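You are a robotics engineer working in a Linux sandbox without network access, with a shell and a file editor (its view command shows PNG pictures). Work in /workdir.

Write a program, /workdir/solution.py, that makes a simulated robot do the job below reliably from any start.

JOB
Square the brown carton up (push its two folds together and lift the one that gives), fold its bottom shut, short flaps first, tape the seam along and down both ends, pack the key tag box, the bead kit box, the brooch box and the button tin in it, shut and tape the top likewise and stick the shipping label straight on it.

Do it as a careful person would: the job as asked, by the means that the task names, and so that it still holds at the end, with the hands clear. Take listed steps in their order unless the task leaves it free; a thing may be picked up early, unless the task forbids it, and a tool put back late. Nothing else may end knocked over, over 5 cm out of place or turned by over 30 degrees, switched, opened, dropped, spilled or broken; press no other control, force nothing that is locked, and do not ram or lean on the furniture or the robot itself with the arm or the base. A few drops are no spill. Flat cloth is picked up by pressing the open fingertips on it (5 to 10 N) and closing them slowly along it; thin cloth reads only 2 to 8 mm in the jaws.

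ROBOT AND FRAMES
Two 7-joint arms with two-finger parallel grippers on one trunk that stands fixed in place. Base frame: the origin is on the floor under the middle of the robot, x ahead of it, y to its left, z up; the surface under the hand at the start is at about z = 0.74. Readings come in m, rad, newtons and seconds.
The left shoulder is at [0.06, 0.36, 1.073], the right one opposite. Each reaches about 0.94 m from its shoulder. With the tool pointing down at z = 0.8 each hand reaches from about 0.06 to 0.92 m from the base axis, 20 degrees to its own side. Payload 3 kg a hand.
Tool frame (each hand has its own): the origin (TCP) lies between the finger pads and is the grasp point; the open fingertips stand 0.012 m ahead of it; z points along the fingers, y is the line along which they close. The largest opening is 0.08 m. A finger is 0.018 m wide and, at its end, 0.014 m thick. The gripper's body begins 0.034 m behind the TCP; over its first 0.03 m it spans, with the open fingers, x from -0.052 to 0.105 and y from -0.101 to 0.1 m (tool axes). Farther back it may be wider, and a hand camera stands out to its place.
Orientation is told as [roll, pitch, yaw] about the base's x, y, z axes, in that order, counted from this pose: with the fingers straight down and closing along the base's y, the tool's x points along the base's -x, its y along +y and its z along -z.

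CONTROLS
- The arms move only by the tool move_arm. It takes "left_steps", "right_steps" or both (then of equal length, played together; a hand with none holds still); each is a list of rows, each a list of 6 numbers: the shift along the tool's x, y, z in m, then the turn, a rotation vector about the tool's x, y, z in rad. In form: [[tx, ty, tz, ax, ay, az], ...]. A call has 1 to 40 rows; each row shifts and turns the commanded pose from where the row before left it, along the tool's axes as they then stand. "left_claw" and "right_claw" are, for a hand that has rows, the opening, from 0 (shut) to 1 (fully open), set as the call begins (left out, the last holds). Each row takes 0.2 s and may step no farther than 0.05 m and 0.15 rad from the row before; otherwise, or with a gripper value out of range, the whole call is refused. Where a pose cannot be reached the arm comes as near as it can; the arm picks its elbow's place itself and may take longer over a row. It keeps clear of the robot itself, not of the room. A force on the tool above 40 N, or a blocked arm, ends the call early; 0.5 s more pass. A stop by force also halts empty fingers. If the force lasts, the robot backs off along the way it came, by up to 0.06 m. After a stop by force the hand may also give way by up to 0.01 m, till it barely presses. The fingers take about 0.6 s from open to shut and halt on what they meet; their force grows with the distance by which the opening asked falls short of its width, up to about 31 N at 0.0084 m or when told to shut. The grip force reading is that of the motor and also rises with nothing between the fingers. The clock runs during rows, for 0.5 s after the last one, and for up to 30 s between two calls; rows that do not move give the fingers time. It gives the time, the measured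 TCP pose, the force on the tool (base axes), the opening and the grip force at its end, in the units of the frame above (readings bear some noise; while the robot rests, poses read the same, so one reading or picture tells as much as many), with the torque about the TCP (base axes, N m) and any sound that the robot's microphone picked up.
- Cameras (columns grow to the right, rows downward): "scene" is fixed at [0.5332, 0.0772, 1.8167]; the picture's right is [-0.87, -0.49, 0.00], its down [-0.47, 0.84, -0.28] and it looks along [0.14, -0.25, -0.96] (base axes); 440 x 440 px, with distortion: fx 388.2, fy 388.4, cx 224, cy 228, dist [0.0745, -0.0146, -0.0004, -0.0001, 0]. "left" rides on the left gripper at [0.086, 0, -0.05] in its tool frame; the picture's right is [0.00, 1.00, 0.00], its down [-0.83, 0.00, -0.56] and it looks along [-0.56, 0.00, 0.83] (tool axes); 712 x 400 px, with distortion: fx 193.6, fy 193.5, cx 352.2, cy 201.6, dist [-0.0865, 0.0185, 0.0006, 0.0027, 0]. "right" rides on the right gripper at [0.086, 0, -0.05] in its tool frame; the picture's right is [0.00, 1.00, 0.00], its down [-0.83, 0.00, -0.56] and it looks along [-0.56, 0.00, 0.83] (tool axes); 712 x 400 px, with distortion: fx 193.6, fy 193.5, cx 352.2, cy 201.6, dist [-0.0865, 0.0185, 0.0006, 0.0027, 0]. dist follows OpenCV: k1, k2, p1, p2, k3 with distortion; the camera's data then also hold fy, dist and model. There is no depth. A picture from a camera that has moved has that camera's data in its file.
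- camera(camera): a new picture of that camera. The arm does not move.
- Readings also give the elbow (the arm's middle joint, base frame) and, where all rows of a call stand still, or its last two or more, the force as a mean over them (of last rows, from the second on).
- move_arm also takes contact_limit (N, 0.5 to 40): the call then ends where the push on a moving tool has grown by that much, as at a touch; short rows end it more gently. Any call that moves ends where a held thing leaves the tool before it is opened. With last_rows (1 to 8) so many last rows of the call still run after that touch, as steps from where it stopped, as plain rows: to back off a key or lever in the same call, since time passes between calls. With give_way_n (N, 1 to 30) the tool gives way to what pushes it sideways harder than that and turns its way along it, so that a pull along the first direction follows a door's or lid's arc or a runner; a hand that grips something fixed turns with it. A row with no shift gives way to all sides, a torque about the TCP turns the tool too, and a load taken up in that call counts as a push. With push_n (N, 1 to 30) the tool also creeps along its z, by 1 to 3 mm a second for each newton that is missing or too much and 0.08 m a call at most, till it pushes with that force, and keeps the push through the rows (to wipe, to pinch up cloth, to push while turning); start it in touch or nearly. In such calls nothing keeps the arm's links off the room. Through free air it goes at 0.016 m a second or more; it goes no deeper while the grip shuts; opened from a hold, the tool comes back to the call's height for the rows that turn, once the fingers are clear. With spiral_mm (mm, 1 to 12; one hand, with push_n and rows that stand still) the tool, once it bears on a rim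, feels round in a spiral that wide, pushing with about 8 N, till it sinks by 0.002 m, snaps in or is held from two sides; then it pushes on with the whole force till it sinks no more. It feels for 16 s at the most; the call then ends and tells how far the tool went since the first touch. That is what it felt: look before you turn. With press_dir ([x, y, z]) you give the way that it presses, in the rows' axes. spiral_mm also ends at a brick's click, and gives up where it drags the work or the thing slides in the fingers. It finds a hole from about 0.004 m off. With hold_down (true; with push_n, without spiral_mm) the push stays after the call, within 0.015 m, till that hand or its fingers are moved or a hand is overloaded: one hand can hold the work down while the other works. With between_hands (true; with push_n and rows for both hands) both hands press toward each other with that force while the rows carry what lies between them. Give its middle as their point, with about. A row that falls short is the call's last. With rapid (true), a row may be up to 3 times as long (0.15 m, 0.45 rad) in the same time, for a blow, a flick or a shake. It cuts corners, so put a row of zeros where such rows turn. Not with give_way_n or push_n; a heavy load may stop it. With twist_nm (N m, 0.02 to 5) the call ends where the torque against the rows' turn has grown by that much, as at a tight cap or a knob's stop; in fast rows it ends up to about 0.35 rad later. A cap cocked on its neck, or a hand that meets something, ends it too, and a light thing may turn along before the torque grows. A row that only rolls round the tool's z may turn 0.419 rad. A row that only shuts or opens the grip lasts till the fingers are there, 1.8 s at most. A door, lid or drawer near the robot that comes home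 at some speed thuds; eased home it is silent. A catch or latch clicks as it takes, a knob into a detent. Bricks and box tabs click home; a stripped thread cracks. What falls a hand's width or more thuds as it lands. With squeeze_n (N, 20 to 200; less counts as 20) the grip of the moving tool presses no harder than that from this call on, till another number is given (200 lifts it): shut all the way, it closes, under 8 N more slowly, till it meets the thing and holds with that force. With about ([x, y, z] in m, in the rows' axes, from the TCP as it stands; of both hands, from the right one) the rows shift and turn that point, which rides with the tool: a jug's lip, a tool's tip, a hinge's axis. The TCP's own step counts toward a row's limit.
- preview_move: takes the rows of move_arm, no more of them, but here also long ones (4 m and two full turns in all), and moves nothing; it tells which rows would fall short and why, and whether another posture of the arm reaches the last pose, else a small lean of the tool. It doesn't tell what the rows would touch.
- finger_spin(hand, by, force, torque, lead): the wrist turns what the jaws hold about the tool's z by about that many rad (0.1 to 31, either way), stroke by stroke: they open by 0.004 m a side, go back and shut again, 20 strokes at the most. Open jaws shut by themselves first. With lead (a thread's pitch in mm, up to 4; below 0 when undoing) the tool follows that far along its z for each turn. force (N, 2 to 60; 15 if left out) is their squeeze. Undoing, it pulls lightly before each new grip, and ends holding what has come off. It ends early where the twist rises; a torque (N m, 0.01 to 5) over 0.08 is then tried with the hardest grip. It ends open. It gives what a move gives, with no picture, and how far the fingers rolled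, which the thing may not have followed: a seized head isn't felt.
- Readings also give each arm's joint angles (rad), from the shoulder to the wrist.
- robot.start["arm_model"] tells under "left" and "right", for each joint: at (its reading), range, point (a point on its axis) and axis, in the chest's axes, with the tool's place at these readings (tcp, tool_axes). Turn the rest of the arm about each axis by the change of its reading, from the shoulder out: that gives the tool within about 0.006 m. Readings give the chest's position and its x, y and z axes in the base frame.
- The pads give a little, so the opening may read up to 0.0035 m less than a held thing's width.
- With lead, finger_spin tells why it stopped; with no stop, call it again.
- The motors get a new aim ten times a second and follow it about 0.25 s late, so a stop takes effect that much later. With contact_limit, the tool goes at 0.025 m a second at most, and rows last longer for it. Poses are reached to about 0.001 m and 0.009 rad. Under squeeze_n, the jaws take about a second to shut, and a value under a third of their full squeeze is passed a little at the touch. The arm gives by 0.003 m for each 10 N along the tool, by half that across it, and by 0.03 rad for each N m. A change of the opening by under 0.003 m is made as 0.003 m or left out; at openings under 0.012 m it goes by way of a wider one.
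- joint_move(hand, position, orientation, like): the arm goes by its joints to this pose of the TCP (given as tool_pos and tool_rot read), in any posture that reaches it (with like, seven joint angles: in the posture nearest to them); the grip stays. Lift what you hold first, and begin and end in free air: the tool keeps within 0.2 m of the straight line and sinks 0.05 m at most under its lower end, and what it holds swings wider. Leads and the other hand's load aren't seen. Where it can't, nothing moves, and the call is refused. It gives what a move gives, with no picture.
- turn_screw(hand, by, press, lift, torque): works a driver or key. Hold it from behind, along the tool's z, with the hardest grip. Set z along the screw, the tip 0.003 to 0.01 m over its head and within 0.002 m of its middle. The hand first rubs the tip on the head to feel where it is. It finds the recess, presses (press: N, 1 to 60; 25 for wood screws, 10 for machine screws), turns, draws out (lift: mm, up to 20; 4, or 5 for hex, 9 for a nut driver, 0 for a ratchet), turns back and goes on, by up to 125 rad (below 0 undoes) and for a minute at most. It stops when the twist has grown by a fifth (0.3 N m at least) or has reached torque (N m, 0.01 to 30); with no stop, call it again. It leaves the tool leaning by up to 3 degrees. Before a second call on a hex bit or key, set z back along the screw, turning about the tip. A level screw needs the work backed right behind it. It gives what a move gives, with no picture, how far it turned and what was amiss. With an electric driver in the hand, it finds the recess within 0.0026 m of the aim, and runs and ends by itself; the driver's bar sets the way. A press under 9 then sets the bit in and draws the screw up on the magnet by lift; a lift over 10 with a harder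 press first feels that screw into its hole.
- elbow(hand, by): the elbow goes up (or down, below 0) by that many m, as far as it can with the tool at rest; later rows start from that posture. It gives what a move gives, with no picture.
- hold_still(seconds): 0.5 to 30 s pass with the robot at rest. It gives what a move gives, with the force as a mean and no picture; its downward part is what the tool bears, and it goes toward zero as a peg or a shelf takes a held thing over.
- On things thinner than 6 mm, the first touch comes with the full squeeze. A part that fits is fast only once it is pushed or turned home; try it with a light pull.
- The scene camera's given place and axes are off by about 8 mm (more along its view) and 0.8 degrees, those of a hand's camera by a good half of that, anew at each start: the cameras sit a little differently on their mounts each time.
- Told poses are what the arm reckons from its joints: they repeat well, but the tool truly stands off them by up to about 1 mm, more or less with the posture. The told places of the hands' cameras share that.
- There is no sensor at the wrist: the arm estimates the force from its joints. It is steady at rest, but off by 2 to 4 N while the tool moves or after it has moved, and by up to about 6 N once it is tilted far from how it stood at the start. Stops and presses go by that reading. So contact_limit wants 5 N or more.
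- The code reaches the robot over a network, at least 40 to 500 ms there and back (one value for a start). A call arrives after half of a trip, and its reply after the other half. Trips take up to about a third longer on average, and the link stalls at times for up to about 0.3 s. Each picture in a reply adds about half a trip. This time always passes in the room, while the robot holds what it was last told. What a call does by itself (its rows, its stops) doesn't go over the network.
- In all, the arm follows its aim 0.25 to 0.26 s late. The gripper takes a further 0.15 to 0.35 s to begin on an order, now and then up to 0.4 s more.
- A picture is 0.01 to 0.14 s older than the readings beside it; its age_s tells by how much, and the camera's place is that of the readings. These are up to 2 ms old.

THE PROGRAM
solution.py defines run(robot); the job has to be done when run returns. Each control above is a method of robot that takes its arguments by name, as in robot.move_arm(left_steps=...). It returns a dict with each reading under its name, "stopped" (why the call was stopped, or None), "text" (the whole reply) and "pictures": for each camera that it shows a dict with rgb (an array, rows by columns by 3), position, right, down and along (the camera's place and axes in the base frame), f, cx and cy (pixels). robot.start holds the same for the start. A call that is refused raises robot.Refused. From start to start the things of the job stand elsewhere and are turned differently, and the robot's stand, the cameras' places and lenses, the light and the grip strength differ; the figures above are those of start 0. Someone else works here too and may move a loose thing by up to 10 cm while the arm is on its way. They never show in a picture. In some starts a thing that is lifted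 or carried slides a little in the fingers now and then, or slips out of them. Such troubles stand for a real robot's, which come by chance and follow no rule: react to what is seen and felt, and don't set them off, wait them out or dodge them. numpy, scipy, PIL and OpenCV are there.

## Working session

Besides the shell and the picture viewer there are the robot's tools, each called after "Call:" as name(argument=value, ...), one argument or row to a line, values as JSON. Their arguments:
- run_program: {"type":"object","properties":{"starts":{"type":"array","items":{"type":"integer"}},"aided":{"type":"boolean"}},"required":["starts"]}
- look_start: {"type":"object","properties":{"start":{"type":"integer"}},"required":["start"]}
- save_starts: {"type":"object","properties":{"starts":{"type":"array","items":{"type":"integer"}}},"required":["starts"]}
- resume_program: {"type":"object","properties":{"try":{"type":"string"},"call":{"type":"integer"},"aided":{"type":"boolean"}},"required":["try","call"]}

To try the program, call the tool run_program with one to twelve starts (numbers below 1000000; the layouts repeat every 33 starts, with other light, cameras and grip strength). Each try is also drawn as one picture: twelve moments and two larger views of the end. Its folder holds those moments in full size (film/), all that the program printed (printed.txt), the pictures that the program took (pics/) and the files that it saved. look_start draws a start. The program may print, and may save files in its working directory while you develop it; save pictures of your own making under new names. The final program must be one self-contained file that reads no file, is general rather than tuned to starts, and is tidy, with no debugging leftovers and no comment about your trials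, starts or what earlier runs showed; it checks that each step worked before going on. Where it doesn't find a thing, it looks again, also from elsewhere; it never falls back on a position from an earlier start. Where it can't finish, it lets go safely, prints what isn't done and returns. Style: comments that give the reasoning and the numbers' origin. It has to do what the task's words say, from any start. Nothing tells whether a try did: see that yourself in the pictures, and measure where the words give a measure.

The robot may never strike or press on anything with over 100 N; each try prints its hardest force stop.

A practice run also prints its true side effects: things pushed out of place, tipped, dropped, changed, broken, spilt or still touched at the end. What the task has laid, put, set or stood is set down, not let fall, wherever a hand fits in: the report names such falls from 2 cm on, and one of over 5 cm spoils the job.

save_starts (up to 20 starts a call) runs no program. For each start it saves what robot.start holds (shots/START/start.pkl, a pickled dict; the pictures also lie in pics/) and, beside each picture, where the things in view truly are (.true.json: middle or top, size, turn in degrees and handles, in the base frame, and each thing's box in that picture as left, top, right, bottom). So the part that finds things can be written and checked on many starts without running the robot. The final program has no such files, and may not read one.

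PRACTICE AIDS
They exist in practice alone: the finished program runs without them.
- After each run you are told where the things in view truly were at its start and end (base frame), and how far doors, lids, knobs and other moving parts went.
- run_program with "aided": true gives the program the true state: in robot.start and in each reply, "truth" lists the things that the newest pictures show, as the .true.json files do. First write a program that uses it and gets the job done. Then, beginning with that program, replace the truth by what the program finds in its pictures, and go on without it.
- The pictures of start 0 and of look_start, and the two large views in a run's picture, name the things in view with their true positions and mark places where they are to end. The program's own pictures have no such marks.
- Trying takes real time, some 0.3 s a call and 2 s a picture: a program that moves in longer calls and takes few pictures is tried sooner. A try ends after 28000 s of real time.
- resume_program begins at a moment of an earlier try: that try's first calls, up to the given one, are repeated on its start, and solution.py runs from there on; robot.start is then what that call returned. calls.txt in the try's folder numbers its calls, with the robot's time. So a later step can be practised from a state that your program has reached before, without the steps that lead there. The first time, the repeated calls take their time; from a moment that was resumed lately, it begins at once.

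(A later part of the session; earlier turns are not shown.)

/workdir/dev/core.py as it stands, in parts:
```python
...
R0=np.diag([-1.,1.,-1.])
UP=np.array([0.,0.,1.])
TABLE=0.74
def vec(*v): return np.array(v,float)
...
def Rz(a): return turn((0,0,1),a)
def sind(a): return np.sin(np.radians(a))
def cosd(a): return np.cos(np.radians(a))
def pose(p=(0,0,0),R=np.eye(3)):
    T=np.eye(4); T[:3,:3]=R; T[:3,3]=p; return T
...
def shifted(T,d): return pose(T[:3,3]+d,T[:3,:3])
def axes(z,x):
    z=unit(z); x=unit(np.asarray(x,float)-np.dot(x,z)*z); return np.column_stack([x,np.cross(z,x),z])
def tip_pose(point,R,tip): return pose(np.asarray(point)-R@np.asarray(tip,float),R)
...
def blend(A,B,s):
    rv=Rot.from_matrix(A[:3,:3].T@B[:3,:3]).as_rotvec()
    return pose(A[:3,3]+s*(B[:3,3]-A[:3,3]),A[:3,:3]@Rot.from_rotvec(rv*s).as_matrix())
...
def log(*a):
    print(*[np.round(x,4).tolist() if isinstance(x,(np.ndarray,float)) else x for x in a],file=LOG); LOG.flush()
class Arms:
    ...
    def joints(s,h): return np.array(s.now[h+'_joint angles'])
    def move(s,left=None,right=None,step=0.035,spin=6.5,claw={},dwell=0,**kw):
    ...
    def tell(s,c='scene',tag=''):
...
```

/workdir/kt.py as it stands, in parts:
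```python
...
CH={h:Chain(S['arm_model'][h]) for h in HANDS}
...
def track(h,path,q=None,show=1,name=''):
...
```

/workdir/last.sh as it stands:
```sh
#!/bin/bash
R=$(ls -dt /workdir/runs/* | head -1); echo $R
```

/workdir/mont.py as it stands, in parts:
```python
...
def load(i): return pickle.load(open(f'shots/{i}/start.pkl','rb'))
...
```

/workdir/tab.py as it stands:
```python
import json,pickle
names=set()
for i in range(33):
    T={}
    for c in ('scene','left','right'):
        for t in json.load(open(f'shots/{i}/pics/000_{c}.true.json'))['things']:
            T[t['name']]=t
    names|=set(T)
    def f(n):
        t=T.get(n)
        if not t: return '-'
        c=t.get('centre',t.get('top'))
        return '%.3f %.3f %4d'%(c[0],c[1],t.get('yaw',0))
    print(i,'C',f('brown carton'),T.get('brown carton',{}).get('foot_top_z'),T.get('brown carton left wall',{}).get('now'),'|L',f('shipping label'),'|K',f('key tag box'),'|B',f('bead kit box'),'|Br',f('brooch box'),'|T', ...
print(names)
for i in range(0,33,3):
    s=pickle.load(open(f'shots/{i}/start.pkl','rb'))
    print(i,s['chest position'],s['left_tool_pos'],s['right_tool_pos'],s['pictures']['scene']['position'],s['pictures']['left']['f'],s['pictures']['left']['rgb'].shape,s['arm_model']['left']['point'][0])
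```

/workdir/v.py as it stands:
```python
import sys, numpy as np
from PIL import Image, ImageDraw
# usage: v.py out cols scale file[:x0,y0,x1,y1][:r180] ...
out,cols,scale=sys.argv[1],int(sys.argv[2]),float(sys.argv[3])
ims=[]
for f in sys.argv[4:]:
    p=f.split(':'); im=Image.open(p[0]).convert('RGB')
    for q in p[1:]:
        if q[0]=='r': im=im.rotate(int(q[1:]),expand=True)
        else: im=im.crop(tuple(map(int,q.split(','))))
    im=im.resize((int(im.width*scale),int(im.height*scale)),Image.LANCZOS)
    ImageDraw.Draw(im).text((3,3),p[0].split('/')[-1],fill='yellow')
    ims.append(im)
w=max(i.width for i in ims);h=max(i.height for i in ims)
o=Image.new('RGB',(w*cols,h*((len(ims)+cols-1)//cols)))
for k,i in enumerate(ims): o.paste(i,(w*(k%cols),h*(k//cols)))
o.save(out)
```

```bash
cd /workdir; R=$(./last.sh); cat $R/log.txt | cut -c1-200; ls $R/pics | grep png; python v.py tmp/a.png 2 1.8 $(for f in $(ls $R/pics/*_left.png | tail -6); do echo $f:r180:180,10,560,170; done)
```

```text
#1 t23 R [0.6532, -0.2, 0.9438] err [0.3, 0.0, 1.0] 0.2 F [-0.7, -1.7, -4.3] T [0.08, 0.15, -0.02] w 0.022 33.2
#2 t24 R [0.6235, -0.2001, 0.9538] err [0.6, -0.1, 1.0] 0.2 F [0.7, -1.9, -4.5] T [0.16, 0.23, 0.13] w 0.022 33.0
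#3 t26 R [0.623, -0.1999, 0.9347] err [0.1, 0.1, 0.9] 0.2 F [0.1, 0.7, -3.2] T [0.03, 0.1, 0.12] w 0.022 33.0
#4 t28 R [0.6235, -0.1998, 0.9291] err [0.6, 0.2, 5.3] 2.0 F [-2.0, -0.2, 8.1] T [0.01, -0.83, 0.01] w 0.0218 32.9
#5 t32 R [0.5642, -0.1994, 0.9278] err [1.3, 0.6, 4.0] 2.1 F [0.4, -2.0, 4.3] T [0.22, -1.02, -0.08] w 0.0221 33.0
  TRUTH#6  babo=0 bato=0 bawa=178 frbo=0 frto=0 lebo=0 leto=0 lewa=2 red tape gun [0.611, -0.199, 0.902] yaw 0.0 tilt 90
#7 t34 R [0.5632, -0.1998, 0.9487] err [0.3, 0.2, 0.9] 0.2 F [0.4, -1.5, -5.8] T [0.2, 0.15, -0.02] w 0.022 33.0
  TRUTH#8  babo=0 bato=0 bawa=178 frbo=0 frto=-0 lebo=0 leto=0 lewa=2 red tape gun [0.609, -0.199, 0.921] yaw 0.0 tilt 90
#9 t38 R [0.7371, -0.1999, 0.9791] err [0.4, 0.1, 0.9] 0.3 F [0.1, -0.1, -5.0] T [0.09, 0.11, 0.04] w 0.022 32.6
#10 t39 R [0.738, -0.2002, 0.9604] err [1.3, -0.2, 1.2] 0.3 F [-0.4, -1.5, -4.4] T [0.11, 0.02, 0.09] w 0.022 33.1
#11 t42 R [0.7382, -0.199, 0.9592] err [1.5, 1.0, 10.0] 0.2 F [-0.1, -1.0, 15.9] T [-0.09, 0.24, 0.03] w 0.022 33.0
#12 t45 R [0.6789, -0.1984, 0.9595] err [2.2, 1.6, 10.3] 0.5 F [2.6, -0.8, 17.1] T [0.2, 0.02, 0.09] w 0.022 33.3
  TRUTH#13  babo=0 bato=0 bawa=178 frbo=0 frto=-0 lebo=0 leto=0 lewa=2 red tape gun [0.701, -0.198, 0.91] yaw 0.0 tilt 90
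#14 t48 R [0.677, -0.1998, 0.974] err [0.3, 0.2, 0.8] 0.2 F [-1.4, -0.9, -5.0] T [0.12, 0.01, -0.19] w 0.022 32.8
  TRUTH#15  babo=0 bato=0 bawa=178 frbo=0 frto=-0 lebo=0 leto=0 lewa=2 red tape gun [0.699, -0.199, 0.924] yaw 0.0 tilt 90
#16 t52 R [0.8515, -0.2014, 0.9268] err [-0.6, -1.4, -0.1] 0.4 F [1.3, -0.5, -4.4] T [0.03, -0.29, 0.01] w 0.022 32.4
   !! SHORT right [-0.147, 1.532, 0.379, 0.396, 1.169, 1.564, 1.819]
#17 t53 R [0.8513, -0.2006, 0.927] err [-0.8, -0.6, 19.1] 0.2 F [0.7, -1.1, -4.0] T [0.02, -0.17, 0.07] w 0.022 33.1
   !! SHORT right [-0.152, 1.529, 0.365, 0.433, 1.183, 1.553, 1.785]
#18 t55 R [0.8499, -0.2009, 0.9131] err [-2.2, -0.9, 15.2] 0.6 F [-0.2, -0.7, -3.1] T [0.0, -0.23, 0.1] w 0.022 32.7
#19 t59 R [0.7936, -0.2, 0.8994] err [1.5, 0.0, 1.5] 1.6 F [1.2, 0.8, 4.4] T [0.24, 0.87, 0.05] w 0.0224 33.1
  TRUTH#20  babo=0 bato=0 bawa=178 frbo=0 frto=0 lebo=0 leto=0 lewa=2 red tape gun [0.778, -0.2, 0.849] yaw -179.0 tilt 90
#21 t61 R [0.7926, -0.1997, 0.9209] err [0.5, 0.3, -1.0] 0.3 F [-0.8, 0.0, -4.8] T [0.17, -0.31, -0.14] w 0.022 33.2
  TRUTH#22  babo=0 bato=0 bawa=178 frbo=0 frto=-0 lebo=0 leto=0 lewa=2 red tape gun [0.78, -0.2, 0.869] yaw -179.0 tilt 90
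021_left.png
024_left.png
030_left.png
033_left.png
040_left.png
042_left.png
```

View /workdir/tmp/a.png

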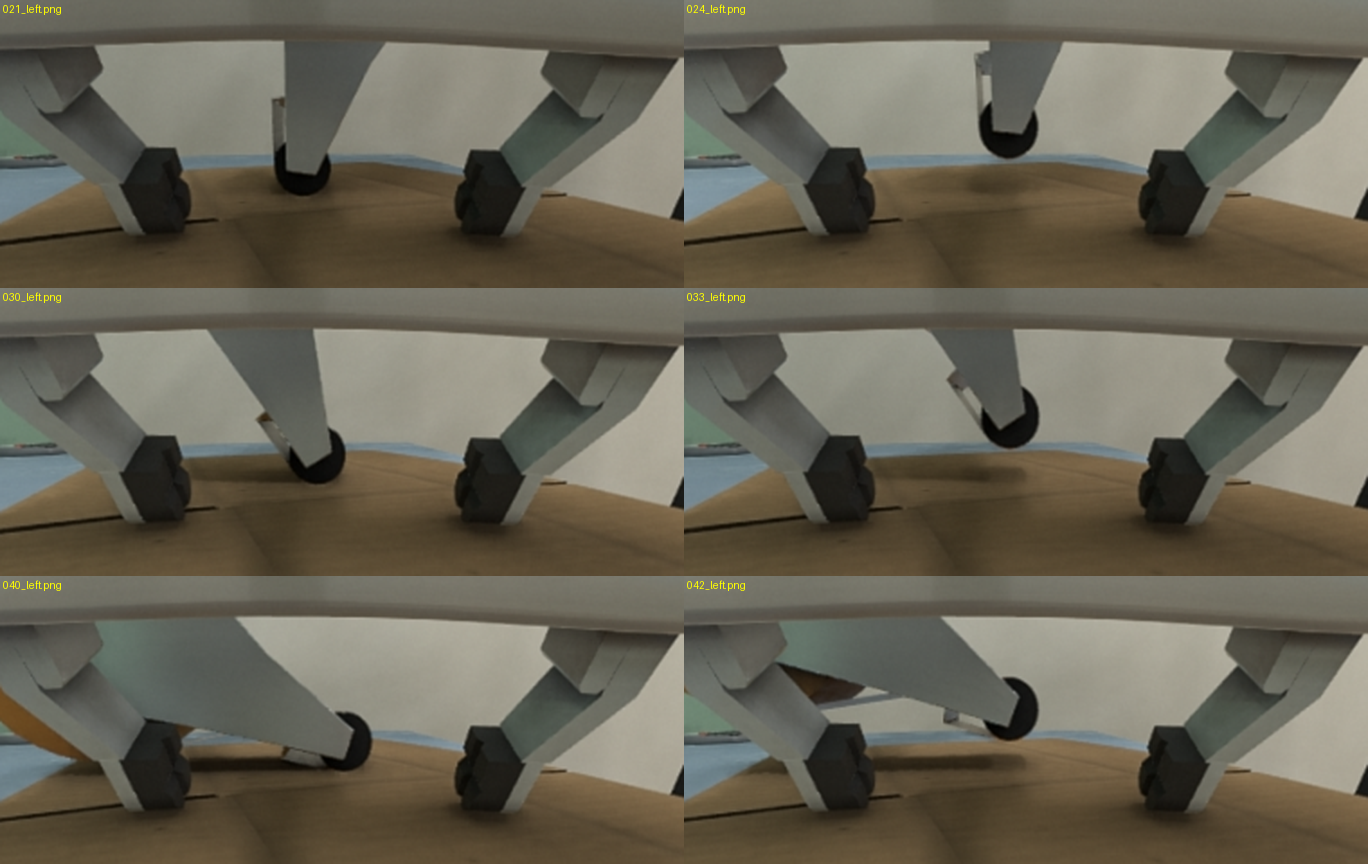

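```bash
cd /workdir; python - <<'EOF'
import pickle,json
s=pickle.load(open('shots/4/start.pkl','rb'))
print(s.keys())
t=json.load(open('shots/4/pics/000_scene.true.json'))
t=t if isinstance(t,list) else t.get('things',t)
for x in t:
    if 'carton' in x['name']: print(x)
EOF
tail -12 runs/009_start4/log.txt | cut -c1-220; tail -3 runs/009_start4/calls.txt; cat dev/kin.py; cat dev/cam.py; cat kt.py; cat dev/e3.py
```

```text
dict_keys(['stopped', 'text', 'time_s', 'left_tool_pos', 'left_tool_rot', 'left_contact_force', 'left_torque', 'left_width', 'left_gripper_force', 'left_joint angles', 'left_elbow', 'right_tool_pos', 'right_tool_rot', 'right_contact_force', 'right_torque', 'right_width', 'right_gripper_force', 'right_joint angles', 'right_elbow', 'chest position', 'chest axes', 'pictures', 'arm_model'])
{'name': 'brown carton', 'centre': [0.578, -0.154, 0.742], 'size': [0.22, 0.101, 0.004], 'yaw': -99.0, 'tilt': 0, 'foot_top_z': [0.74, 0.743]}
{'name': 'brown carton inside', 'top': [0.533, -0.147, 0.818], 'size': [0.208, 0.138], 'yaw': -99.0}
{'name': 'brown carton back wall', 'centre': [0.554, -0.302, 0.751], 'moves': 'turns', 'axis': [-0.99, 0.15, 0.0], 'pivot': [0.537, -0.411, 0.749], 'now': 178.0, 'shut_open': [90.0, 0.0], 'box': [237, 188, 339, 257]}
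{'name': 'brown carton back top flap', 'centre': [0.642, -0.316, 0.751], 'handles': [[0.672, -0.32, 0.751]], 'moves': 'turns', 'axis': [0.15, 0.99, 0.0], 'pivot': [0.604, -0.31, 0.751], 'now': 0.0, 'shut_open': [90.0, 0.0], 'box': [226, 167, 318, 218]}
{'name': 'brown carton back bottom flap', 'centre': [0.467, -0.288, 0.751], 'handles': [[0.432, -0.319, 0.751]], 'moves': 'turns', 'axis': [-0.15, -0.99, 0.0], 'pivot': [0.504, -0.294, 0.751], 'now': 0.0, 'shut_open': [90.0, 0.0], 'box': [256, 224, 354, 285]}
{'name': 'brown carton front top flap', 'centre': [0.665, -0.168, 0.742], 'handles': [[0.695, -0.172, 0.742]], 'moves': 'turns', 'axis': [-0.15, -0.99, 0.0], 'pivot': [0.628, -0.162, 0.742], 'now': 0.0, 'shut_open': [90.0, 0.0], 'box': [170, 195, 238, 240]}
{'name': 'brown carton left wall', 'centre': [0.583, -0.119, 0.748], 'moves': 'turns', 'axis': [-0.99, 0.15, 0.0], 'pivot': [0.571, -0.193, 0.749], 'now': 2.0, 'shut_open': [90.0, 0.0], 'box': [179, 221, 253, 279]}
{'name': 'brown carton front bottom flap', 'centre': [0.49, -0.14, 0.742], 'handles': [[0.466, -0.1, 0.742]], 'moves': 'turns', 'axis': [0.15, 0.99, 0.0], 'pivot': [0.527, -0.146, 0.742], 'now': 0.0, 'shut_open': [90.0, 0.0], 'box': [195, 257, 294, 311]}
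{'name': 'brown carton left top flap', 'centre': [0.667, -0.132, 0.748], 'handles': [[0.696, -0.137, 0.748]], 'moves': 'turns', 'axis': [0.15, 0.99, -0.03], 'pivot': [0.629, -0.126, 0.748], 'now': 0.0, 'shut_open': [90.0, 0.0], 'box': [170, 195, 237, 243]}
#9 t46 R [0.5434, -0.3788, 0.796] err [-0.0, 0.5, 0.2] 0.2 F [-0.3, 0.5, -0.7] T [-0.01, -0.12, -0.1] w 0.0401 0.1
  TRUTH#10  babo=-0 bato=-0 bawa=94 brown carton [0.578, -0.15, 0.853] yaw -99.0 tilt 86 frbo=0 frto=1 lebo=0 leto=0 lewa=86 riwa=86
#11 t48 R [0.3509, -0.55, 0.9996] err [0.9, 0.0, -0.4] 0.1 F [-2.0, 2.1, -1.1] T [0.05, -0.24, -0.29] w 0.0401 0.1
#12 t51 L [0.561, -0.262, 0.9445] err [-0.7, 0.5, -0.5] 0.3 F [-1.3, 0.7, 1.0] T [-0.06, -0.3, 0.05] w 0.0119 0.2
  TRUTH#13 120 babo=-0 bato=-0 bawa=56 brown carton [0.571, -0.19, 0.837] yaw 81.0 tilt 124 frbo=0 frto=1 lebo=0 leto=0 lewa=124 red tape gun [0.596, -0.574, 0.769] yaw 10.0 tilt 0
#14 t57 L [0.557, -0.2873, 0.927] err [1.0, 15.7, 53.8] 4.4 F [-0.7, -0.5, 0.5] T [-0.05, -0.31, 0.0] w 0.0119 0.0
  TRUTH#15 150 babo=-0 bato=-0 bawa=51 brown carton [0.571, -0.191, 0.85] yaw 80.0 tilt 145 frbo=0 frto=1 lebo=0 leto=0 lewa=129 red tape gun [0.596, -0.574, 0.769] yaw 10.0 tilt 0
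#17 t67 L [0.5567, -0.2902, 0.8884] err [0.7, 12.8, 54.6] 4.6 F [0.5, -0.1, 0.4] T [-0.08, -0.04, -0.1] w 0.0119 0.1
  TRUTH#18 170 babo=-0 bato=-0 bawa=116 brown carton [0.594, -0.046, 0.842] yaw -99.0 tilt 64 frto=1 lebo=0 leto=0 lewa=64 ribo=1 riwa=64
#19 t70 L [0.5557, -0.2815, 0.9764] err [-0.3, 21.5, -119.1] 4.6 F [0.4, -0.7, 0.1] T [0.1, -0.14, -0.07] w 0.0119 0.0
  TRUTH#20 free babo=-0 bato=-0 bawa=116 brown carton [0.594, -0.046, 0.842] yaw -99.0 tilt 64 frbo=0 frto=1 lebo=0 leto=0 lewa=64 riwa=64
  TRUTH#21  babo=-0 bato=-0 bawa=116 brown carton [0.594, -0.046, 0.842] yaw -99.0 tilt 64 frbo=0 frto=1 lebo=0 leto=0 lewa=64 riwa=64
47 70.0 s move_arm
48 70.0 s camera
49 70.1 s camera
class Chain:
    def __init__(s,m,chest=vec(0,0,1.073)):
        s.q0=np.array(m['at']); s.lo,s.hi=np.array(m['range']).T
        s.pts=np.array(m['point'])+chest; s.ax=np.array(m['axis']); s.ax/=np.linalg.norm(s.ax,axis=1)[:,None]
        R=np.array(m['tool_axes']).T; u,_,v=np.linalg.svd(R); s.T0=pose(np.array(m['tcp'])+chest,u@v)
    def fk(s,q):
        T=np.eye(4); P=[];Ax=[]
        Rs=Rot.from_rotvec(s.ax*(q-s.q0)[:,None]).as_matrix()
        for i in range(7):
            P.append(T[:3,:3]@s.pts[i]+T[:3,3]); Ax.append(T[:3,:3]@s.ax[i])
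            T=T@pose(s.pts[i]-Rs[i]@s.pts[i],Rs[i])
        return T@s.T0,np.array(P),np.array(Ax)
    def ik(s,T,q,iters=60,null=0.3):
        q=np.array(q,float); mid=(s.lo+s.hi)/2; half=(s.hi-s.lo)/2
        for it in range(iters):
            M,P,Ax=s.fk(q)
            e=np.r_[T[:3,3]-M[:3,3],0.3*Rot.from_matrix(T[:3,:3]@M[:3,:3].T).as_rotvec()]
            J=np.vstack([np.cross(Ax,M[:3,3]-P).T,0.3*Ax.T])
            Jp=J.T@np.linalg.inv(J@J.T+1e-4*np.eye(6))
            u=(q-mid)/half
            g=-u**5/half
            dq=Jp@e
            if it<iters-8: dq=dq+(np.eye(7)-Jp@J)@g*null
            n=np.abs(dq).max()
            q=np.clip(q+dq*min(1,0.3/max(n,1e-9)),s.lo,s.hi)
        return q,np.linalg.norm(e)
    def margin(s,q): return np.minimum(q-s.lo,s.hi-q)
class View:
    def __init__(s,pic):
        s.rgb=np.asarray(pic['rgb']); s.p=np.array(pic['position'],float)
        u,_,v=np.linalg.svd(np.array([pic['right'],pic['down'],pic['along']],float)); s.R=u@v
        s.K=np.array([[pic['f'],0,pic['cx']],[0,pic.get('fy',pic['f']),pic['cy']],[0,0,1.]])
        s.dist=np.array(pic.get('dist',np.zeros(5)),float)
    def project(s,P):
        q=(np.asarray(P,float)-s.p)@s.R.T
        z=np.where(q[...,2]>1e-3,q[...,2],np.nan)
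        x,y=q[...,0]/z,q[...,1]/z; r2=x*x+y*y; k1,k2,p1,p2,k3=s.dist
        g=1+r2*(k1+r2*(k2+r2*k3))
        u=x*g+2*p1*x*y+p2*(r2+2*x*x); v=y*g+p1*(r2+2*y*y)+2*p2*x*y
        return np.stack([s.K[0,0]*u+s.K[0,2],s.K[1,1]*v+s.K[1,2]],-1)
    def rays(s,px):
        px=np.asarray(px,float).reshape(-1,1,2)
        n=cv2.undistortPointsIter(px,s.K,s.dist,None,None,(cv2.TERM_CRITERIA_COUNT,30,0)).reshape(-1,2)
        return np.c_[n,np.ones(len(n))]@s.R
    def on_level(s,px,z):
        d=s.rays(px); return s.p+d*((z-s.p[2])/d[:,2])[:,None]
    def plan(s,T,xr,yr,res):
        X,Y=np.meshgrid(np.arange(xr[0],xr[1],res),np.arange(yr[0],yr[1],res))
        uv=np.nan_to_num(s.project(at(T,np.stack([X,Y,0*X],-1))),nan=-9).astype(np.float32)
        return cv2.remap(s.rgb,uv[...,0],uv[...,1],cv2.INTER_LINEAR)
import os; os.chdir('/workdir/tmp')
exec(open('/workdir/dev/core.py').read()); exec(open('/workdir/dev/kin.py').read())
S=pickle.load(open('/workdir/shots/1/start.pkl','rb'))
CH={h:Chain(S['arm_model'][h]) for h in HANDS}
np.set_printoptions(precision=2,suppress=True,linewidth=160)
def track(h,path,q=None,show=1,name=''):
    c=CH[h]; q=c.q0 if q is None else q
    T=c.fk(q)[0]; worst=0; mm=9
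    for k,B in enumerate(path):
        n=max(1,int(max(np.linalg.norm(B[:3,3]-T[:3,3])/0.04,angle_between(T,B)/10)))
        for i in range(n):
            q,e=c.ik(blend(T,B,(i+1)/n),q,iters=14)
            worst=max(worst,e); mm=min(mm,c.margin(q).min())
        q,e=c.ik(B,q,iters=30); T=B
        if show:
            M,P,Ax=c.fk(q); print(name,h,k,q,'err %.3f'%e,'margin %.2f j%d'%(c.margin(q).min(),c.margin(q).argmin()+1),'elbow',P[3],'wrist',P[4])
    return q,worst,mm
exec(open('/workdir/dev/cam.py').read())
def loadview(f):
    f=f if f.startswith('/') else '/workdir/'+f
    d=json.load(open(f.replace('.png','.json'))); d['rgb']=np.array(Image.open(f).convert('RGB')); return View(d)
def grid(im,xr,yr,res,st=0.02,flip=True):
    im=im.copy()
    if flip: im=np.ascontiguousarray(im[::-1])
    H=im.shape[0]; o=im.copy()
    for x in np.arange(np.ceil(xr[0]/st)*st,xr[1],st):
        u=int(round((x-xr[0])/res)); cv2.line(o,(u,0),(u,H),(255,255,255),1); cv2.putText(im,'%d'%round(x*1000),(u+2,10),0,0.33,(255,255,0),1)
    for y in np.arange(np.ceil(yr[0]/st)*st,yr[1],st):
        v=int(round((y-yr[0])/res)); v=H-1-v if flip else v; cv2.line(o,(0,v),(im.shape[1],v),(255,255,255),1); cv2.putText(im,'%d'%round(y*1000),(2,v-2),0,0.33,(255,255,0),1)
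    return cv2.addWeighted(im,0.8,o,0.2,0)
def save(name,im): Image.fromarray(im).save('/workdir/tmp/'+name)
def run(robot):
    b=Arms(robot)
    t=b.truth['brown carton']
    C=pose((*t['centre'][:2],TABLE),Rz(t['yaw']))   # x: left fold -> right fold, y: to the top flaps
    ex=C[:3,0]; ey=C[:3,1]
    def Lp(x,z,tilt):   # camera outward
        R=axes(-UP*cosd(tilt)+ex*sind(tilt),-ex)
        return tip_pose(at(C,(x,0,z)),R,(-0.009,0,0.012))
    def Rp(x,z,tilt):   # camera inward
        R=axes(-UP*cosd(tilt)-ex*sind(tilt),-ex)
        return tip_pose(at(C,(x,0,z+0.018*sind(tilt))),R,(0.009,0,0.012))
    b.move(left=Lp(-0.122,0.08,0),right=Rp(0.275,0.08,0),claw={'left':0.04,'right':0.04})
    b.move(left=Lp(-0.122,0.001,0),right=Rp(0.275,0.001,0),step=0.01)
    b.move(left=Lp(-0.111+0.003,0.001,0),right=Rp(0.261-0.003,0.001,0),step=0.004)
    # small lift, then growing push
    z=0.03
    xl=0.261-np.sqrt(0.372**2-z**2)
    for pre in (0.003,0.006,0.008,0.010,0.012,0.014):
        b.move(left=Lp(xl+pre,0.001+z,0),right=Rp(0.261-pre,0.001,0),step=0.004)
    b.tell('scene')
    def at_angle(a,pre=0.004):
        sh=0.22*(1-cosd(a))*0.5
        return Lp(0.111+pre-sh-0.222*cosd(a),0.001+0.22*sind(a)-0.004,0),Rp(0.261-pre-sh,0.001,max(0,a-35))
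    def goto(seq,pre=0.004):
        P=[at_angle(a,pre) for a in seq]
        b.move(left=[p[0] for p in P],right=[p[1] for p in P],step=0.01)
    goto([25,30]); b.tell(); goto([40,50,60]); b.tell('scene','60')
    b.wait(10); log(b.force('left'),b.force('right')); b.tell('scene','held')
    goto([50,40]);goto([30]); b.tell(); goto([20],0.002); b.tell()
    b.move(left=shifted(b.aim['left'],-0.04*ex),step=0.005);b.tell('scene','free')
    b.wait(10); b.tell('scene','free 10 s')
    b.tell('right'); b.tell('left')
```

```bash
cd /workdir; python v.py tmp/a.png 6 0.6 $(for i in 0 2 4 7 9 13 15 18 20 22 25 28 30 31 32 5 11 16; do echo shots/$i/pics/000_scene.png; done); python tab.py 2>/dev/null | head -40
```

```text
0 C 0.649 -0.188  -71 [0.74, 0.743] 2.0 |L 0.886 0.009  -65 |K 0.736 0.196   87 |B 0.615 -0.005   81 |Br 0.767 0.011  -52 |T 0.624 0.091   59
1 C 0.634 -0.112  -68 [0.74, 0.743] 2.0 |L 0.860 0.084  -86 |K 0.692 0.117   17 |B 0.558 0.233   63 |Br 0.580 0.118 -141 |T 0.818 0.276  -49
2 C 0.661 -0.155  -60 [0.74, 0.743] 2.0 |L 0.852 0.069 -110 |K 0.599 0.080  -76 |B 0.647 0.270   99 |Br 0.834 0.202   87 |T 0.717 0.073 -156
3 C 0.631 -0.115 -113 [0.74, 0.743] 2.0 |L 0.782 0.137 -100 |K 0.579 0.136  -80 |B 0.465 0.003  -80 |Br 0.550 0.260 -169 |T 0.681 0.151  155
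4 C 0.578 -0.154  -99 [0.74, 0.743] 2.0 |L 0.746 0.017 -105 |K 0.502 0.026  -16 |B 0.460 0.125  -90 |Br 0.652 0.025   80 |T 0.568 0.123  123
5 C 0.660 -0.056  -68 [0.74, 0.743] 2.0 |L 0.882 0.167 -104 |K 0.610 0.170  -15 |B 0.768 0.143   32 |Br 0.655 0.369   38 |T 0.668 0.250    3
6 C 0.589 -0.212  -79 [0.74, 0.743] 2.0 |L 0.805 0.056  -75 |K 0.690 -0.015   26 |B 0.508 0.109  -82 |Br 0.595 0.210   49 |T 0.521 -0.004  141
7 C - None 2.0 |L 0.689 0.215 -117 |K 0.441 0.171   57 |B 0.469 0.315  -94 |Br 0.581 0.299    6 |T 0.543 0.189  -79
8 C 0.568 -0.082  -78 [0.74, 0.743] 2.0 |L 0.762 0.050  -62 |K 0.420 0.081   98 |B 0.473 0.211  -25 |Br 0.612 0.276  -90 |T 0.563 0.095  -68
9 C 0.622 -0.173   17 [0.74, 0.743] 2.0 |L 0.781 0.131  -94 |K 0.607 0.346  -96 |B 0.540 0.166  138 |Br 0.694 0.132  110 |T 0.498 -0.017   19
10 C 0.594 -0.226  -67 [0.74, 0.743] 2.0 |L 0.814 0.008  -76 |K 0.576 -0.011  161 |B 0.530 0.211  -56 |Br 0.671 0.087  -18 |T 0.679 -0.012  -99
11 C 0.632 -0.051  -92 [0.74, 0.743] 2.0 |L 0.700 0.172 -106 |K 0.444 0.015  122 |B 0.550 0.157  -25 |Br 0.577 0.270  -11 |T 0.428 0.228  -70
12 C 0.653 -0.021  -71 [0.74, 0.743] 2.0 |L 0.849 0.174 -122 |K 0.553 0.148 -172 |B 0.560 0.263  106 |Br 0.636 0.378  -22 |T 0.652 0.150  110
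13 C 0.625 -0.175  -90 [0.74, 0.743] 2.0 |L 0.760 0.040  -90 |K 0.713 0.140   -6 |B 0.518 -0.006   67 |Br 0.457 0.146   78 |T 0.597 0.182  148
14 C 0.646 -0.165 -107 [0.74, 0.743] 2.0 |L 0.775 0.070  -53 |K 0.534 0.022    6 |B 0.543 0.127  -76 |Br 0.668 0.098   91 |T 0.660 0.017   -1
15 C 0.623 -0.202  -93 [0.74, 0.743] 2.0 |L 0.835 0.037 -117 |K 0.573 0.063   80 |B 0.567 0.178   12 |Br 0.735 0.208  -22 |T 0.725 0.060   59
16 C 0.652 -0.139 -104 [0.74, 0.743] 2.0 |L 0.816 0.067  -58 |K 0.551 0.067  151 |B 0.658 0.201 -176 |Br 0.695 0.092  142 |T 0.543 0.277   33
17 C 0.719 -0.185  -95 [0.74, 0.743] 2.0 |L 0.657 0.158  -63 |K 0.540 -0.035   29 |B 0.464 0.138   68 |Br 0.554 0.152   80 |T 0.684 0.034 -147
18 C - None 2.0 |L 0.760 0.140  -90 |K 0.496 0.105  123 |B 0.536 0.214   97 |Br 0.605 0.191   95 |T 0.641 0.284 -106
19 C 0.616 -0.253  -77 [0.74, 0.743] 2.0 |L 0.820 -0.062  -71 |K 0.531 -0.008  -65 |B 0.541 0.203 -135 |Br 0.617 0.103   -2 |T 0.640 -0.046  -79
20 C 0.625 -0.125  -90 [0.74, 0.743] 2.0 |L 0.760 0.090  -90 |K 0.530 0.239  -70 |B 0.520 0.145    5 |Br 0.638 0.029  -48 |T 0.477 0.045 -124
21 C 0.707 -0.031 -102 [0.74, 0.743] 2.0 |L 0.875 0.167  -75 |K 0.560 0.020 -102 |B 0.631 0.213 -175 |Br 0.744 0.255 -164 |T 0.744 0.151  -95
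22 C 0.625 -0.259 -107 [0.74, 0.743] 2.0 |L 0.803 -0.114  -88 |K 0.592 -0.057  -94 |B 0.511 -0.003   90 |Br 0.635 0.088  129 |T 0.708 -0.091  103
23 C 0.610 -0.097 -107 [0.74, 0.743] 2.0 |L 0.687 0.120  -74 |K 0.517 0.303   15 |B 0.518 0.179  -78 |Br 0.663 0.306   27 |T 0.591 0.084 -167
24 C 0.699 -0.113 -114 [0.74, 0.743] 2.0 |L 0.858 0.010  -71 |K 0.556 0.239 -166 |B 0.554 0.092   32 |Br 0.767 0.210  -55 |T 0.699 0.064 -104
25 C 0.725 -0.225  -90 [0.74, 0.743] 2.0 |L 0.860 -0.010  -90 |K 0.656 -0.020  -90 |B 0.612 0.111  145 |Br 0.717 0.073  101 |T 0.737 -0.034  102
26 C 0.638 -0.250 -100 [0.74, 0.743] 2.0 |L 0.845 -0.038  -98 |K 0.595 0.030  -42 |B 0.587 0.153  -98 |Br 0.695 0.173  -61 |T 0.730 -0.003  -63
27 C 0.554 -0.038  -96 [0.74, 0.743] 2.0 |L 0.734 0.165 -109 |K 0.443 0.172   -3 |B 0.438 0.326 -143 |Br 0.577 0.305   28 |T 0.574 0.139  -33
28 C 0.755 -0.244  -84 [0.74, 0.743] 2.0 |L 0.855 0.085 -119 |K 0.609 -0.012  138 |B 0.638 0.109  -98 |Br 0.730 0.141 -125 |T 0.732 -0.053 -153
29 C 0.569 -0.147  -78 [0.74, 0.743] 2.0 |L 0.767 0.078  -96 |K 0.553 0.052   79 |B 0.555 0.177   98 |Br 0.638 0.228   52 |T 0.639 0.074   69
30 C 0.741 -0.207  -92 [0.74, 0.743] 2.0 |L 0.802 0.032 -115 |K 0.555 0.058  -12 |B 0.488 0.217   62 |Br 0.672 0.095 -162 |T 0.511 -0.102  -38
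31 C 0.633 -0.201  -91 [0.74, 0.743] 2.0 |L 0.772 0.032 -118 |K 0.527 0.025  155 |B 0.646 -0.035 -170 |Br 0.589 0.158   76 |T 0.512 0.135 -170
32 C 0.594 -0.150  -72 [0.74, 0.743] 2.0 |L 0.768 0.139  -75 |K 0.519 0.068   71 |B 0.493 0.175  166 |Br 0.615 0.236  108 |T 0.652 0.079 -118
{'bead kit box', 'brown carton', 'brown carton front top flap', 'brown carton left wall', 'brooch box', 'shipping label', 'brown carton inside', 'brown carton right bottom flap', 'brown carton back wall', 'red tape gun', 'key tag box', 'brown carton front bottom flap', 'label feeder', 'button tin', 'brown carton back bottom flap', 'brown carton right wall', 'brown carton left top flap', 'brown carton back top flap', 'brown carton left bottom flap'}
0 [0.0, 0.0, 1.0731] [0.6273, 0.1596, 1.0513] [0.5371, -0.2519, 1.0351] [0.5332 0.0772 1.8167] 193.6 (400, 712, 3) [0.06, 0.36, 0.0]
3 [0.0001, -0.0, 1.0729] [0.6446, 0.2406, 0.9757] [0.6351, -0.2312, 1.0192] [ 0.5127 -0.0545  1.7681] 193.6 (400, 712, 3) [0.06, 0.36, 0.0]
6 [0.0002, 0.0001, 1.0731] [0.5082, 0.0942, 0.9814] [0.5917, -0.3067, 1.0475] [0.4068 0.0109 1.7475] 193.6 (400, 712, 3) [0.06, 0.36, 0.0]
9 [0.0, -0.0, 1.0729] [0.5176, 0.1763, 0.98] [0.5382, -0.2174, 1.0583] [ 0.5461 -0.0418  1.8161] 193.6 (400, 712, 3) [0.06, 0.36, 0.0]
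12 [0.0002, -0.0002, 1.073] [0.4725, 0.3544, 1.0768] [0.5724, -0.1561, 1.0697] [ 0.6027 -0.151   1.8168] 193.6 (400, 712, 3) [0.06, 0.36, 0.0]
15 [-0.0, -0.0001, 1.0732] [0.6464, 0.1974, 1.0712] [0.6039, -0.2323, 1.0746] [ 0.793  -0.7411  1.5433] 193.6 (400, 712, 3) [0.06, 0.36, 0.0]
```

View /workdir/tmp/a.png

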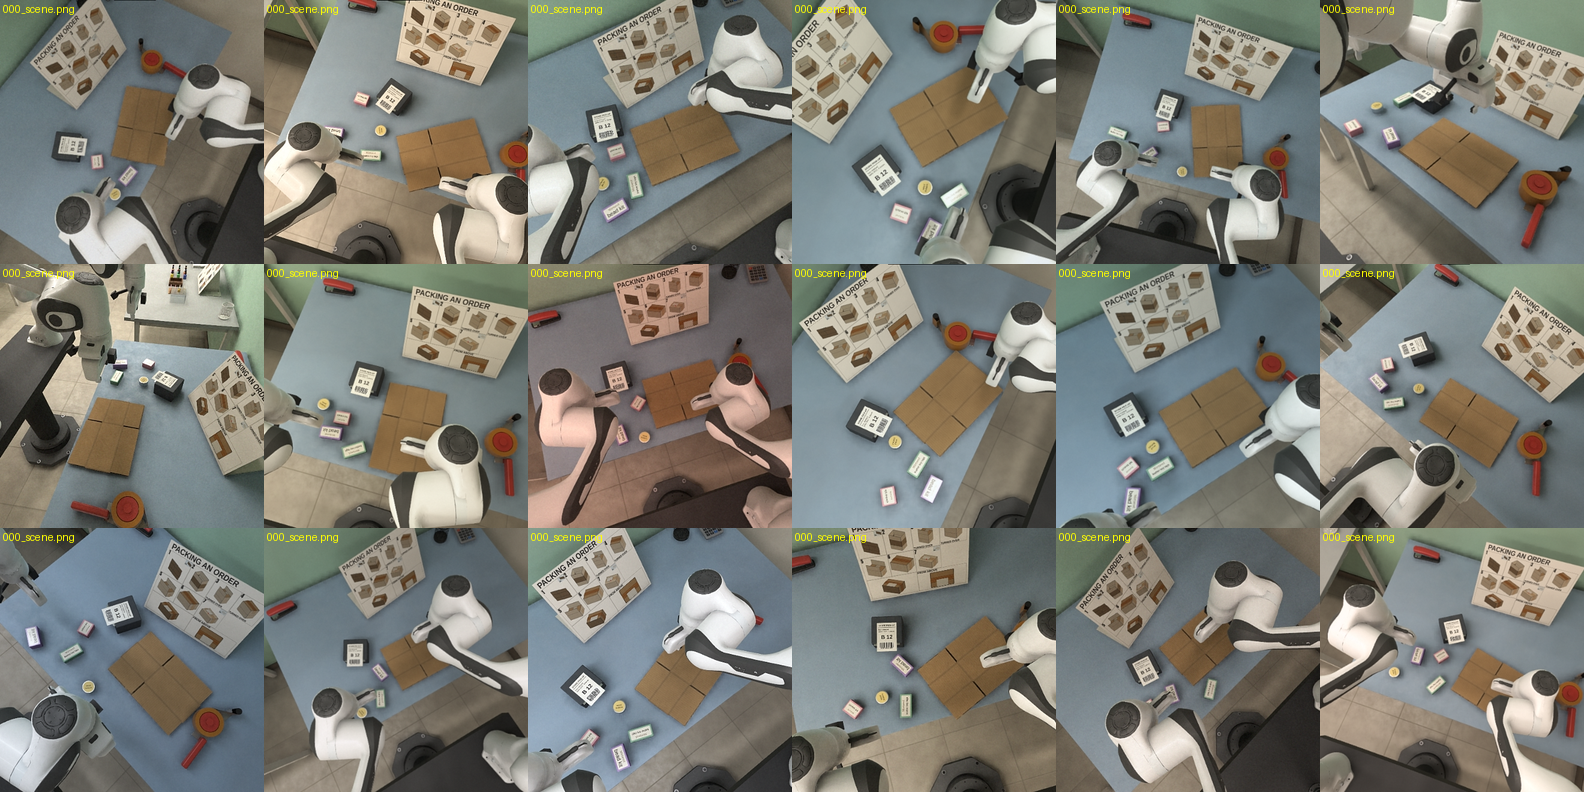

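```bash
cd /workdir; cat > dev/e7.py <<'EOF'
LEN,WID,HGT,FLAP,CARD=0.22,0.15,0.101,0.075,0.0035
def side_hand(B,s,along,tilt,gap,z=0.0,cam=1):
    # s=+1: hand on the box's +y wall
    zt=vec(0,-s*cosd(tilt),-sind(tilt)); xt=cam*vec(0,-s*sind(tilt),cosd(tilt))
    e=1 if tilt>0 else -1
    return B@tip_pose(vec(along,s*(WID/2+CARD+gap),z+0.009*e),axes(zt,xt),(0.009*e*cam,0,0.012))
def run(robot):
    b=Arms(robot)
    b.tell()
    ex=Rz(-99)[:,0]; ey=Rz(-99)[:,1]
    Cp=np.array(b.truth['back wall']['pivot']); log(Cp)
    mid=Cp-ex*WID/2; mid[2]=TABLE+CARD+LEN/2
    B=pose(mid,np.column_stack([UP,-ex,-ey]))
    def both(B,gap,along=0.04,tilt=22,gl=0,shear=0): return dict(left=side_hand(B,1,along+shear,tilt,gap+gl),right=side_hand(B,-1,along-shear,tilt,gap))
    P=both(B,0.03,gl=0.10)
    b.move(left=shifted(b.aim['left'],UP*0.1),claw={'left':0.08})
    b.move(left=pose((0.5,0.15,1.1),R0))
    b.move(left=shifted(P['left'],UP*0.1),right=shifted(P['right'],UP*0.1),claw={'left':0.08,'right':0.08})
    log(b.joints('left'),b.joints('right'))
    b.move(**P); b.tell()
    b.move(**both(B,0.002,gl=0.03),step=0.012); b.tell()
    b.move(**both(B,0.002),step=0.008); b.tell()
    for g in (0,-0.002,-0.004): b.move(**both(B,g),step=0.004)
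    b.tell()
    Bu=pose((0.6,-0.19,0.92),np.eye(3))
    path=[shifted(B,UP*0.07)]+[blend(shifted(B,UP*0.07),Bu,k/10) for k in range(1,11)]
    Ps=[both(x,-0.004) for x in path]
    b.move(left=[p['left'] for p in Ps],right=[p['right'] for p in Ps],step=0.02,spin=5); b.tell()
    log(b.joints('left'),b.joints('right'))
    Bd=pose((0.6,-0.19,TABLE+FLAP+HGT/2+0.002),np.eye(3))
    b.move(**both(Bd,-0.004),step=0.01); b.tell()
    b.move(**both(Bd,0.03),step=0.005); b.tell()
    for n in b.fresh: log(b.truth[n]) if 'wall' in n or 'flap' in n else 0
    b.tell('left'); b.tell('right')
EOF
cat dev/core.py dev/e7.py > solution.py
cat > t2.py <<'EOF'
from kt import *
exec(open('/workdir/dev/e7.py').read())
ex=Rz(-99)[:,0]; ey=Rz(-99)[:,1]
B=pose((0.575,-0.168,0.853),np.column_stack([UP,-ex,-ey]))
Bu=pose((0.6,-0.19,0.92),np.eye(3));Bd=pose((0.6,-0.19,0.867),np.eye(3))
for h,s in (('left',1),('right',-1)):
    track(h,[shifted(side_hand(B,s,0.04,22,0.1),UP*0.1),side_hand(B,s,0.04,22,0),side_hand(blend(B,Bu,.5),s,0.04,22,0),side_hand(Bu,s,0.04,22,0),side_hand(Bd,s,0.04,22,0)])
print(CH['left'].lo,CH['left'].hi)
EOF
python t2.py
```

```text
 left 0 [ 0.07  0.37  0.25  2.18  1.98  1.21 -1.07] err 0.000 margin 0.86 j4 elbow [0.25 0.33 1.34] wrist [0.51 0.22 1.07]
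 left 1 [ 0.1   0.7   0.42  1.99  2.09  1.08 -1.3 ] err 0.000 margin 0.77 j5 elbow [0.32 0.3  1.27] wrist [0.52 0.12 0.98]
 left 2 [ 0.05  0.7   0.56  1.85  1.86  0.71 -0.31] err 0.000 margin 1.00 j5 elbow [0.31 0.3  1.27] wrist [0.54 0.08 1.04]
 left 3 [0.1  0.73 0.51 1.7  1.39 0.72 0.87] err 0.000 margin 1.00 j2 elbow [0.32 0.29 1.26] wrist [0.57 0.07 1.06]
 left 4 [0.12 0.84 0.5  1.66 1.41 0.71 0.79] err 0.000 margin 0.89 j2 elbow [0.34 0.29 1.23] wrist [0.58 0.07 1.01]
 right 0 [ 0.05  0.15 -0.48  2.54  1.7   1.58 -1.09] err 0.000 margin 0.50 j4 elbow [ 0.18 -0.39  1.37] wrist [ 0.4  -0.51  1.07]
 right 1 [ 0.08  0.42 -0.25  2.49  1.98  1.57 -1.31] err 0.000 margin 0.55 j4 elbow [ 0.26 -0.36  1.33] wrist [ 0.43 -0.42  0.98]
 right 2 [ 0.09  0.34 -0.24  2.29  1.65  1.27 -0.28] err 0.000 margin 0.75 j4 elbow [ 0.24 -0.36  1.34] wrist [ 0.5  -0.42  1.05]
 right 3 [ 0.06  0.52 -0.26  1.95  1.28  1.47  0.66] err 0.000 margin 1.09 j4 elbow [ 0.29 -0.37  1.31] wrist [ 0.59 -0.45  1.07]
 right 4 [ 0.04  0.63 -0.23  1.91  1.31  1.45  0.59] err 0.000 margin 1.10 j2 elbow [ 0.31 -0.37  1.28] wrist [ 0.59 -0.45  1.02]
[-2.86 -1.73 -2.86  0.1  -2.86 -0.58 -3.65] [2.86 1.73 2.86 3.04 2.86 3.12 2.08]
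```

Call:
resume_program(
  try="009_start4",
  call=47,
  aided=true,
)

```text
start 4: the program ran to its end; ended at 95 s after 22 calls; force stops 0; side effects: none; picture: runs/013_start4/film.png
truly, at the start (base frame, m): brown carton middle [0.578, -0.154, 0.742], turned -99.0 degrees; key tag box middle [0.502, 0.026, 0.754], turned -16.0 degrees; brown carton inside top [0.533, -0.147, 0.818], turned -99.0 degrees; bead kit box middle [0.46, 0.125, 0.757], turned -90.0 degrees; brooch box middle [0.652, 0.025, 0.756], turned 80.0 degrees; button tin middle [0.568, 0.123, 0.754], turned 123.0 degrees; shipping label middle [0.746, 0.017, 0.815], turned -105.0 degrees; brown carton back wall middle [0.554, -0.302, 0.751], turned to 178.0 degrees (shut 90.0, open 0.0); brown carton back top flap middle [0.642, -0.316, 0.751], turned to 0.0 degrees (shut 90.0, open 0.0); brown carton back bottom flap middle [0.467, -0.288, 0.751], turned to 0.0 degrees (shut 90.0, open 0.0); brown carton front top flap middle [0.665, -0.168, 0.742], turned to 0.0 degrees (shut 90.0, open 0.0); brown carton left wall middle [0.583, -0.119, 0.748], turned to 2.0 degrees (shut 90.0, open 0.0); brown carton front bottom flap middle [0.49, -0.14, 0.742], turned to 0.0 degrees (shut 90.0, open 0.0); brown carton left top flap middle [0.667, -0.132, 0.748], turned to 0.0 degrees (shut 90.0, open 0.0); label feeder middle [0.771, 0.01, 0.777], turned -105.0 degrees; red tape gun middle [0.596, -0.574, 0.769], turned 10.0 degrees
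truly, at the end (base frame, m): brown carton middle [0.641, -0.13, 0.866], turned 168.0 degrees; key tag box middle [0.502, 0.026, 0.754], turned -16.0 degrees; brown carton inside top [0.625, -0.206, 0.911], turned 168.0 degrees; bead kit box middle [0.46, 0.125, 0.757], turned -90.0 degrees; brooch box middle [0.652, 0.025, 0.756], turned 80.0 degrees; button tin middle [0.568, 0.123, 0.754], turned 123.0 degrees; shipping label middle [0.746, 0.017, 0.815], turned -105.0 degrees; brown carton front bottom flap middle [0.641, -0.131, 0.955], turned to 0.4 degrees (shut 90.0, open 0.0); brown carton back wall middle [0.546, -0.251, 0.866], turned to 117.1 degrees (shut 90.0, open 0.0); brown carton front top flap middle [0.641, -0.131, 0.778], turned to 1.0 degrees (shut 90.0, open 0.0); brown carton left wall middle [0.703, -0.214, 0.866], turned to 62.9 degrees (shut 90.0, open 0.0); brown carton back bottom flap middle [0.546, -0.251, 0.955], turned to -0.0 degrees (shut 90.0, open 0.0); brown carton left bottom flap middle [0.703, -0.214, 0.951], turned to 0.5 degrees (shut 90.0, open 0.0); brown carton back top flap middle [0.546, -0.251, 0.778], turned to 0.1 degrees (shut 90.0, open 0.0); brown carton left top flap middle [0.703, -0.214, 0.782], turned to 0.0 degrees (shut 90.0, open 0.0); label feeder middle [0.771, 0.01, 0.777], turned -105.0 degrees
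truly, parts that move: brown carton back wall turns from 90 (shut) to 0 (open) degrees: 178 at the start, 51.4 to 178 on the way, 117.1 at the end; brown carton back top flap turns from 90 (shut) to 0 (open) degrees: 0 at the start, 0 to 0.1 on the way, 0.1 at the end; brown carton back bottom flap turns from 90 (shut) to 0 (open) degrees: 0 at the start, 0 to 0 on the way, -0 at the end; brown carton front top flap turns from 90 (shut) to 0 (open) degrees: 0 at the start, 0 to 1.3 on the way, 1 at the end; brown carton left wall turns from 90 (shut) to 0 (open) degrees: 2 at the start, 2 to 128.6 on the way, 62.9 at the end; brown carton front bottom flap turns from 90 (shut) to 0 (open) degrees: 0 at the start, 0 to 0.4 on the way, 0.4 at the end; brown carton left top flap turns from 90 (shut) to 0 (open) degrees: 0 at the start, 0 to 0 on the way, 0 at the end; brown carton right bottom flap turns from 90 (shut) to 0 (open) degrees: 0.9 at the start, 0.8 to 0.9 on the way, 0.8 at the end
```

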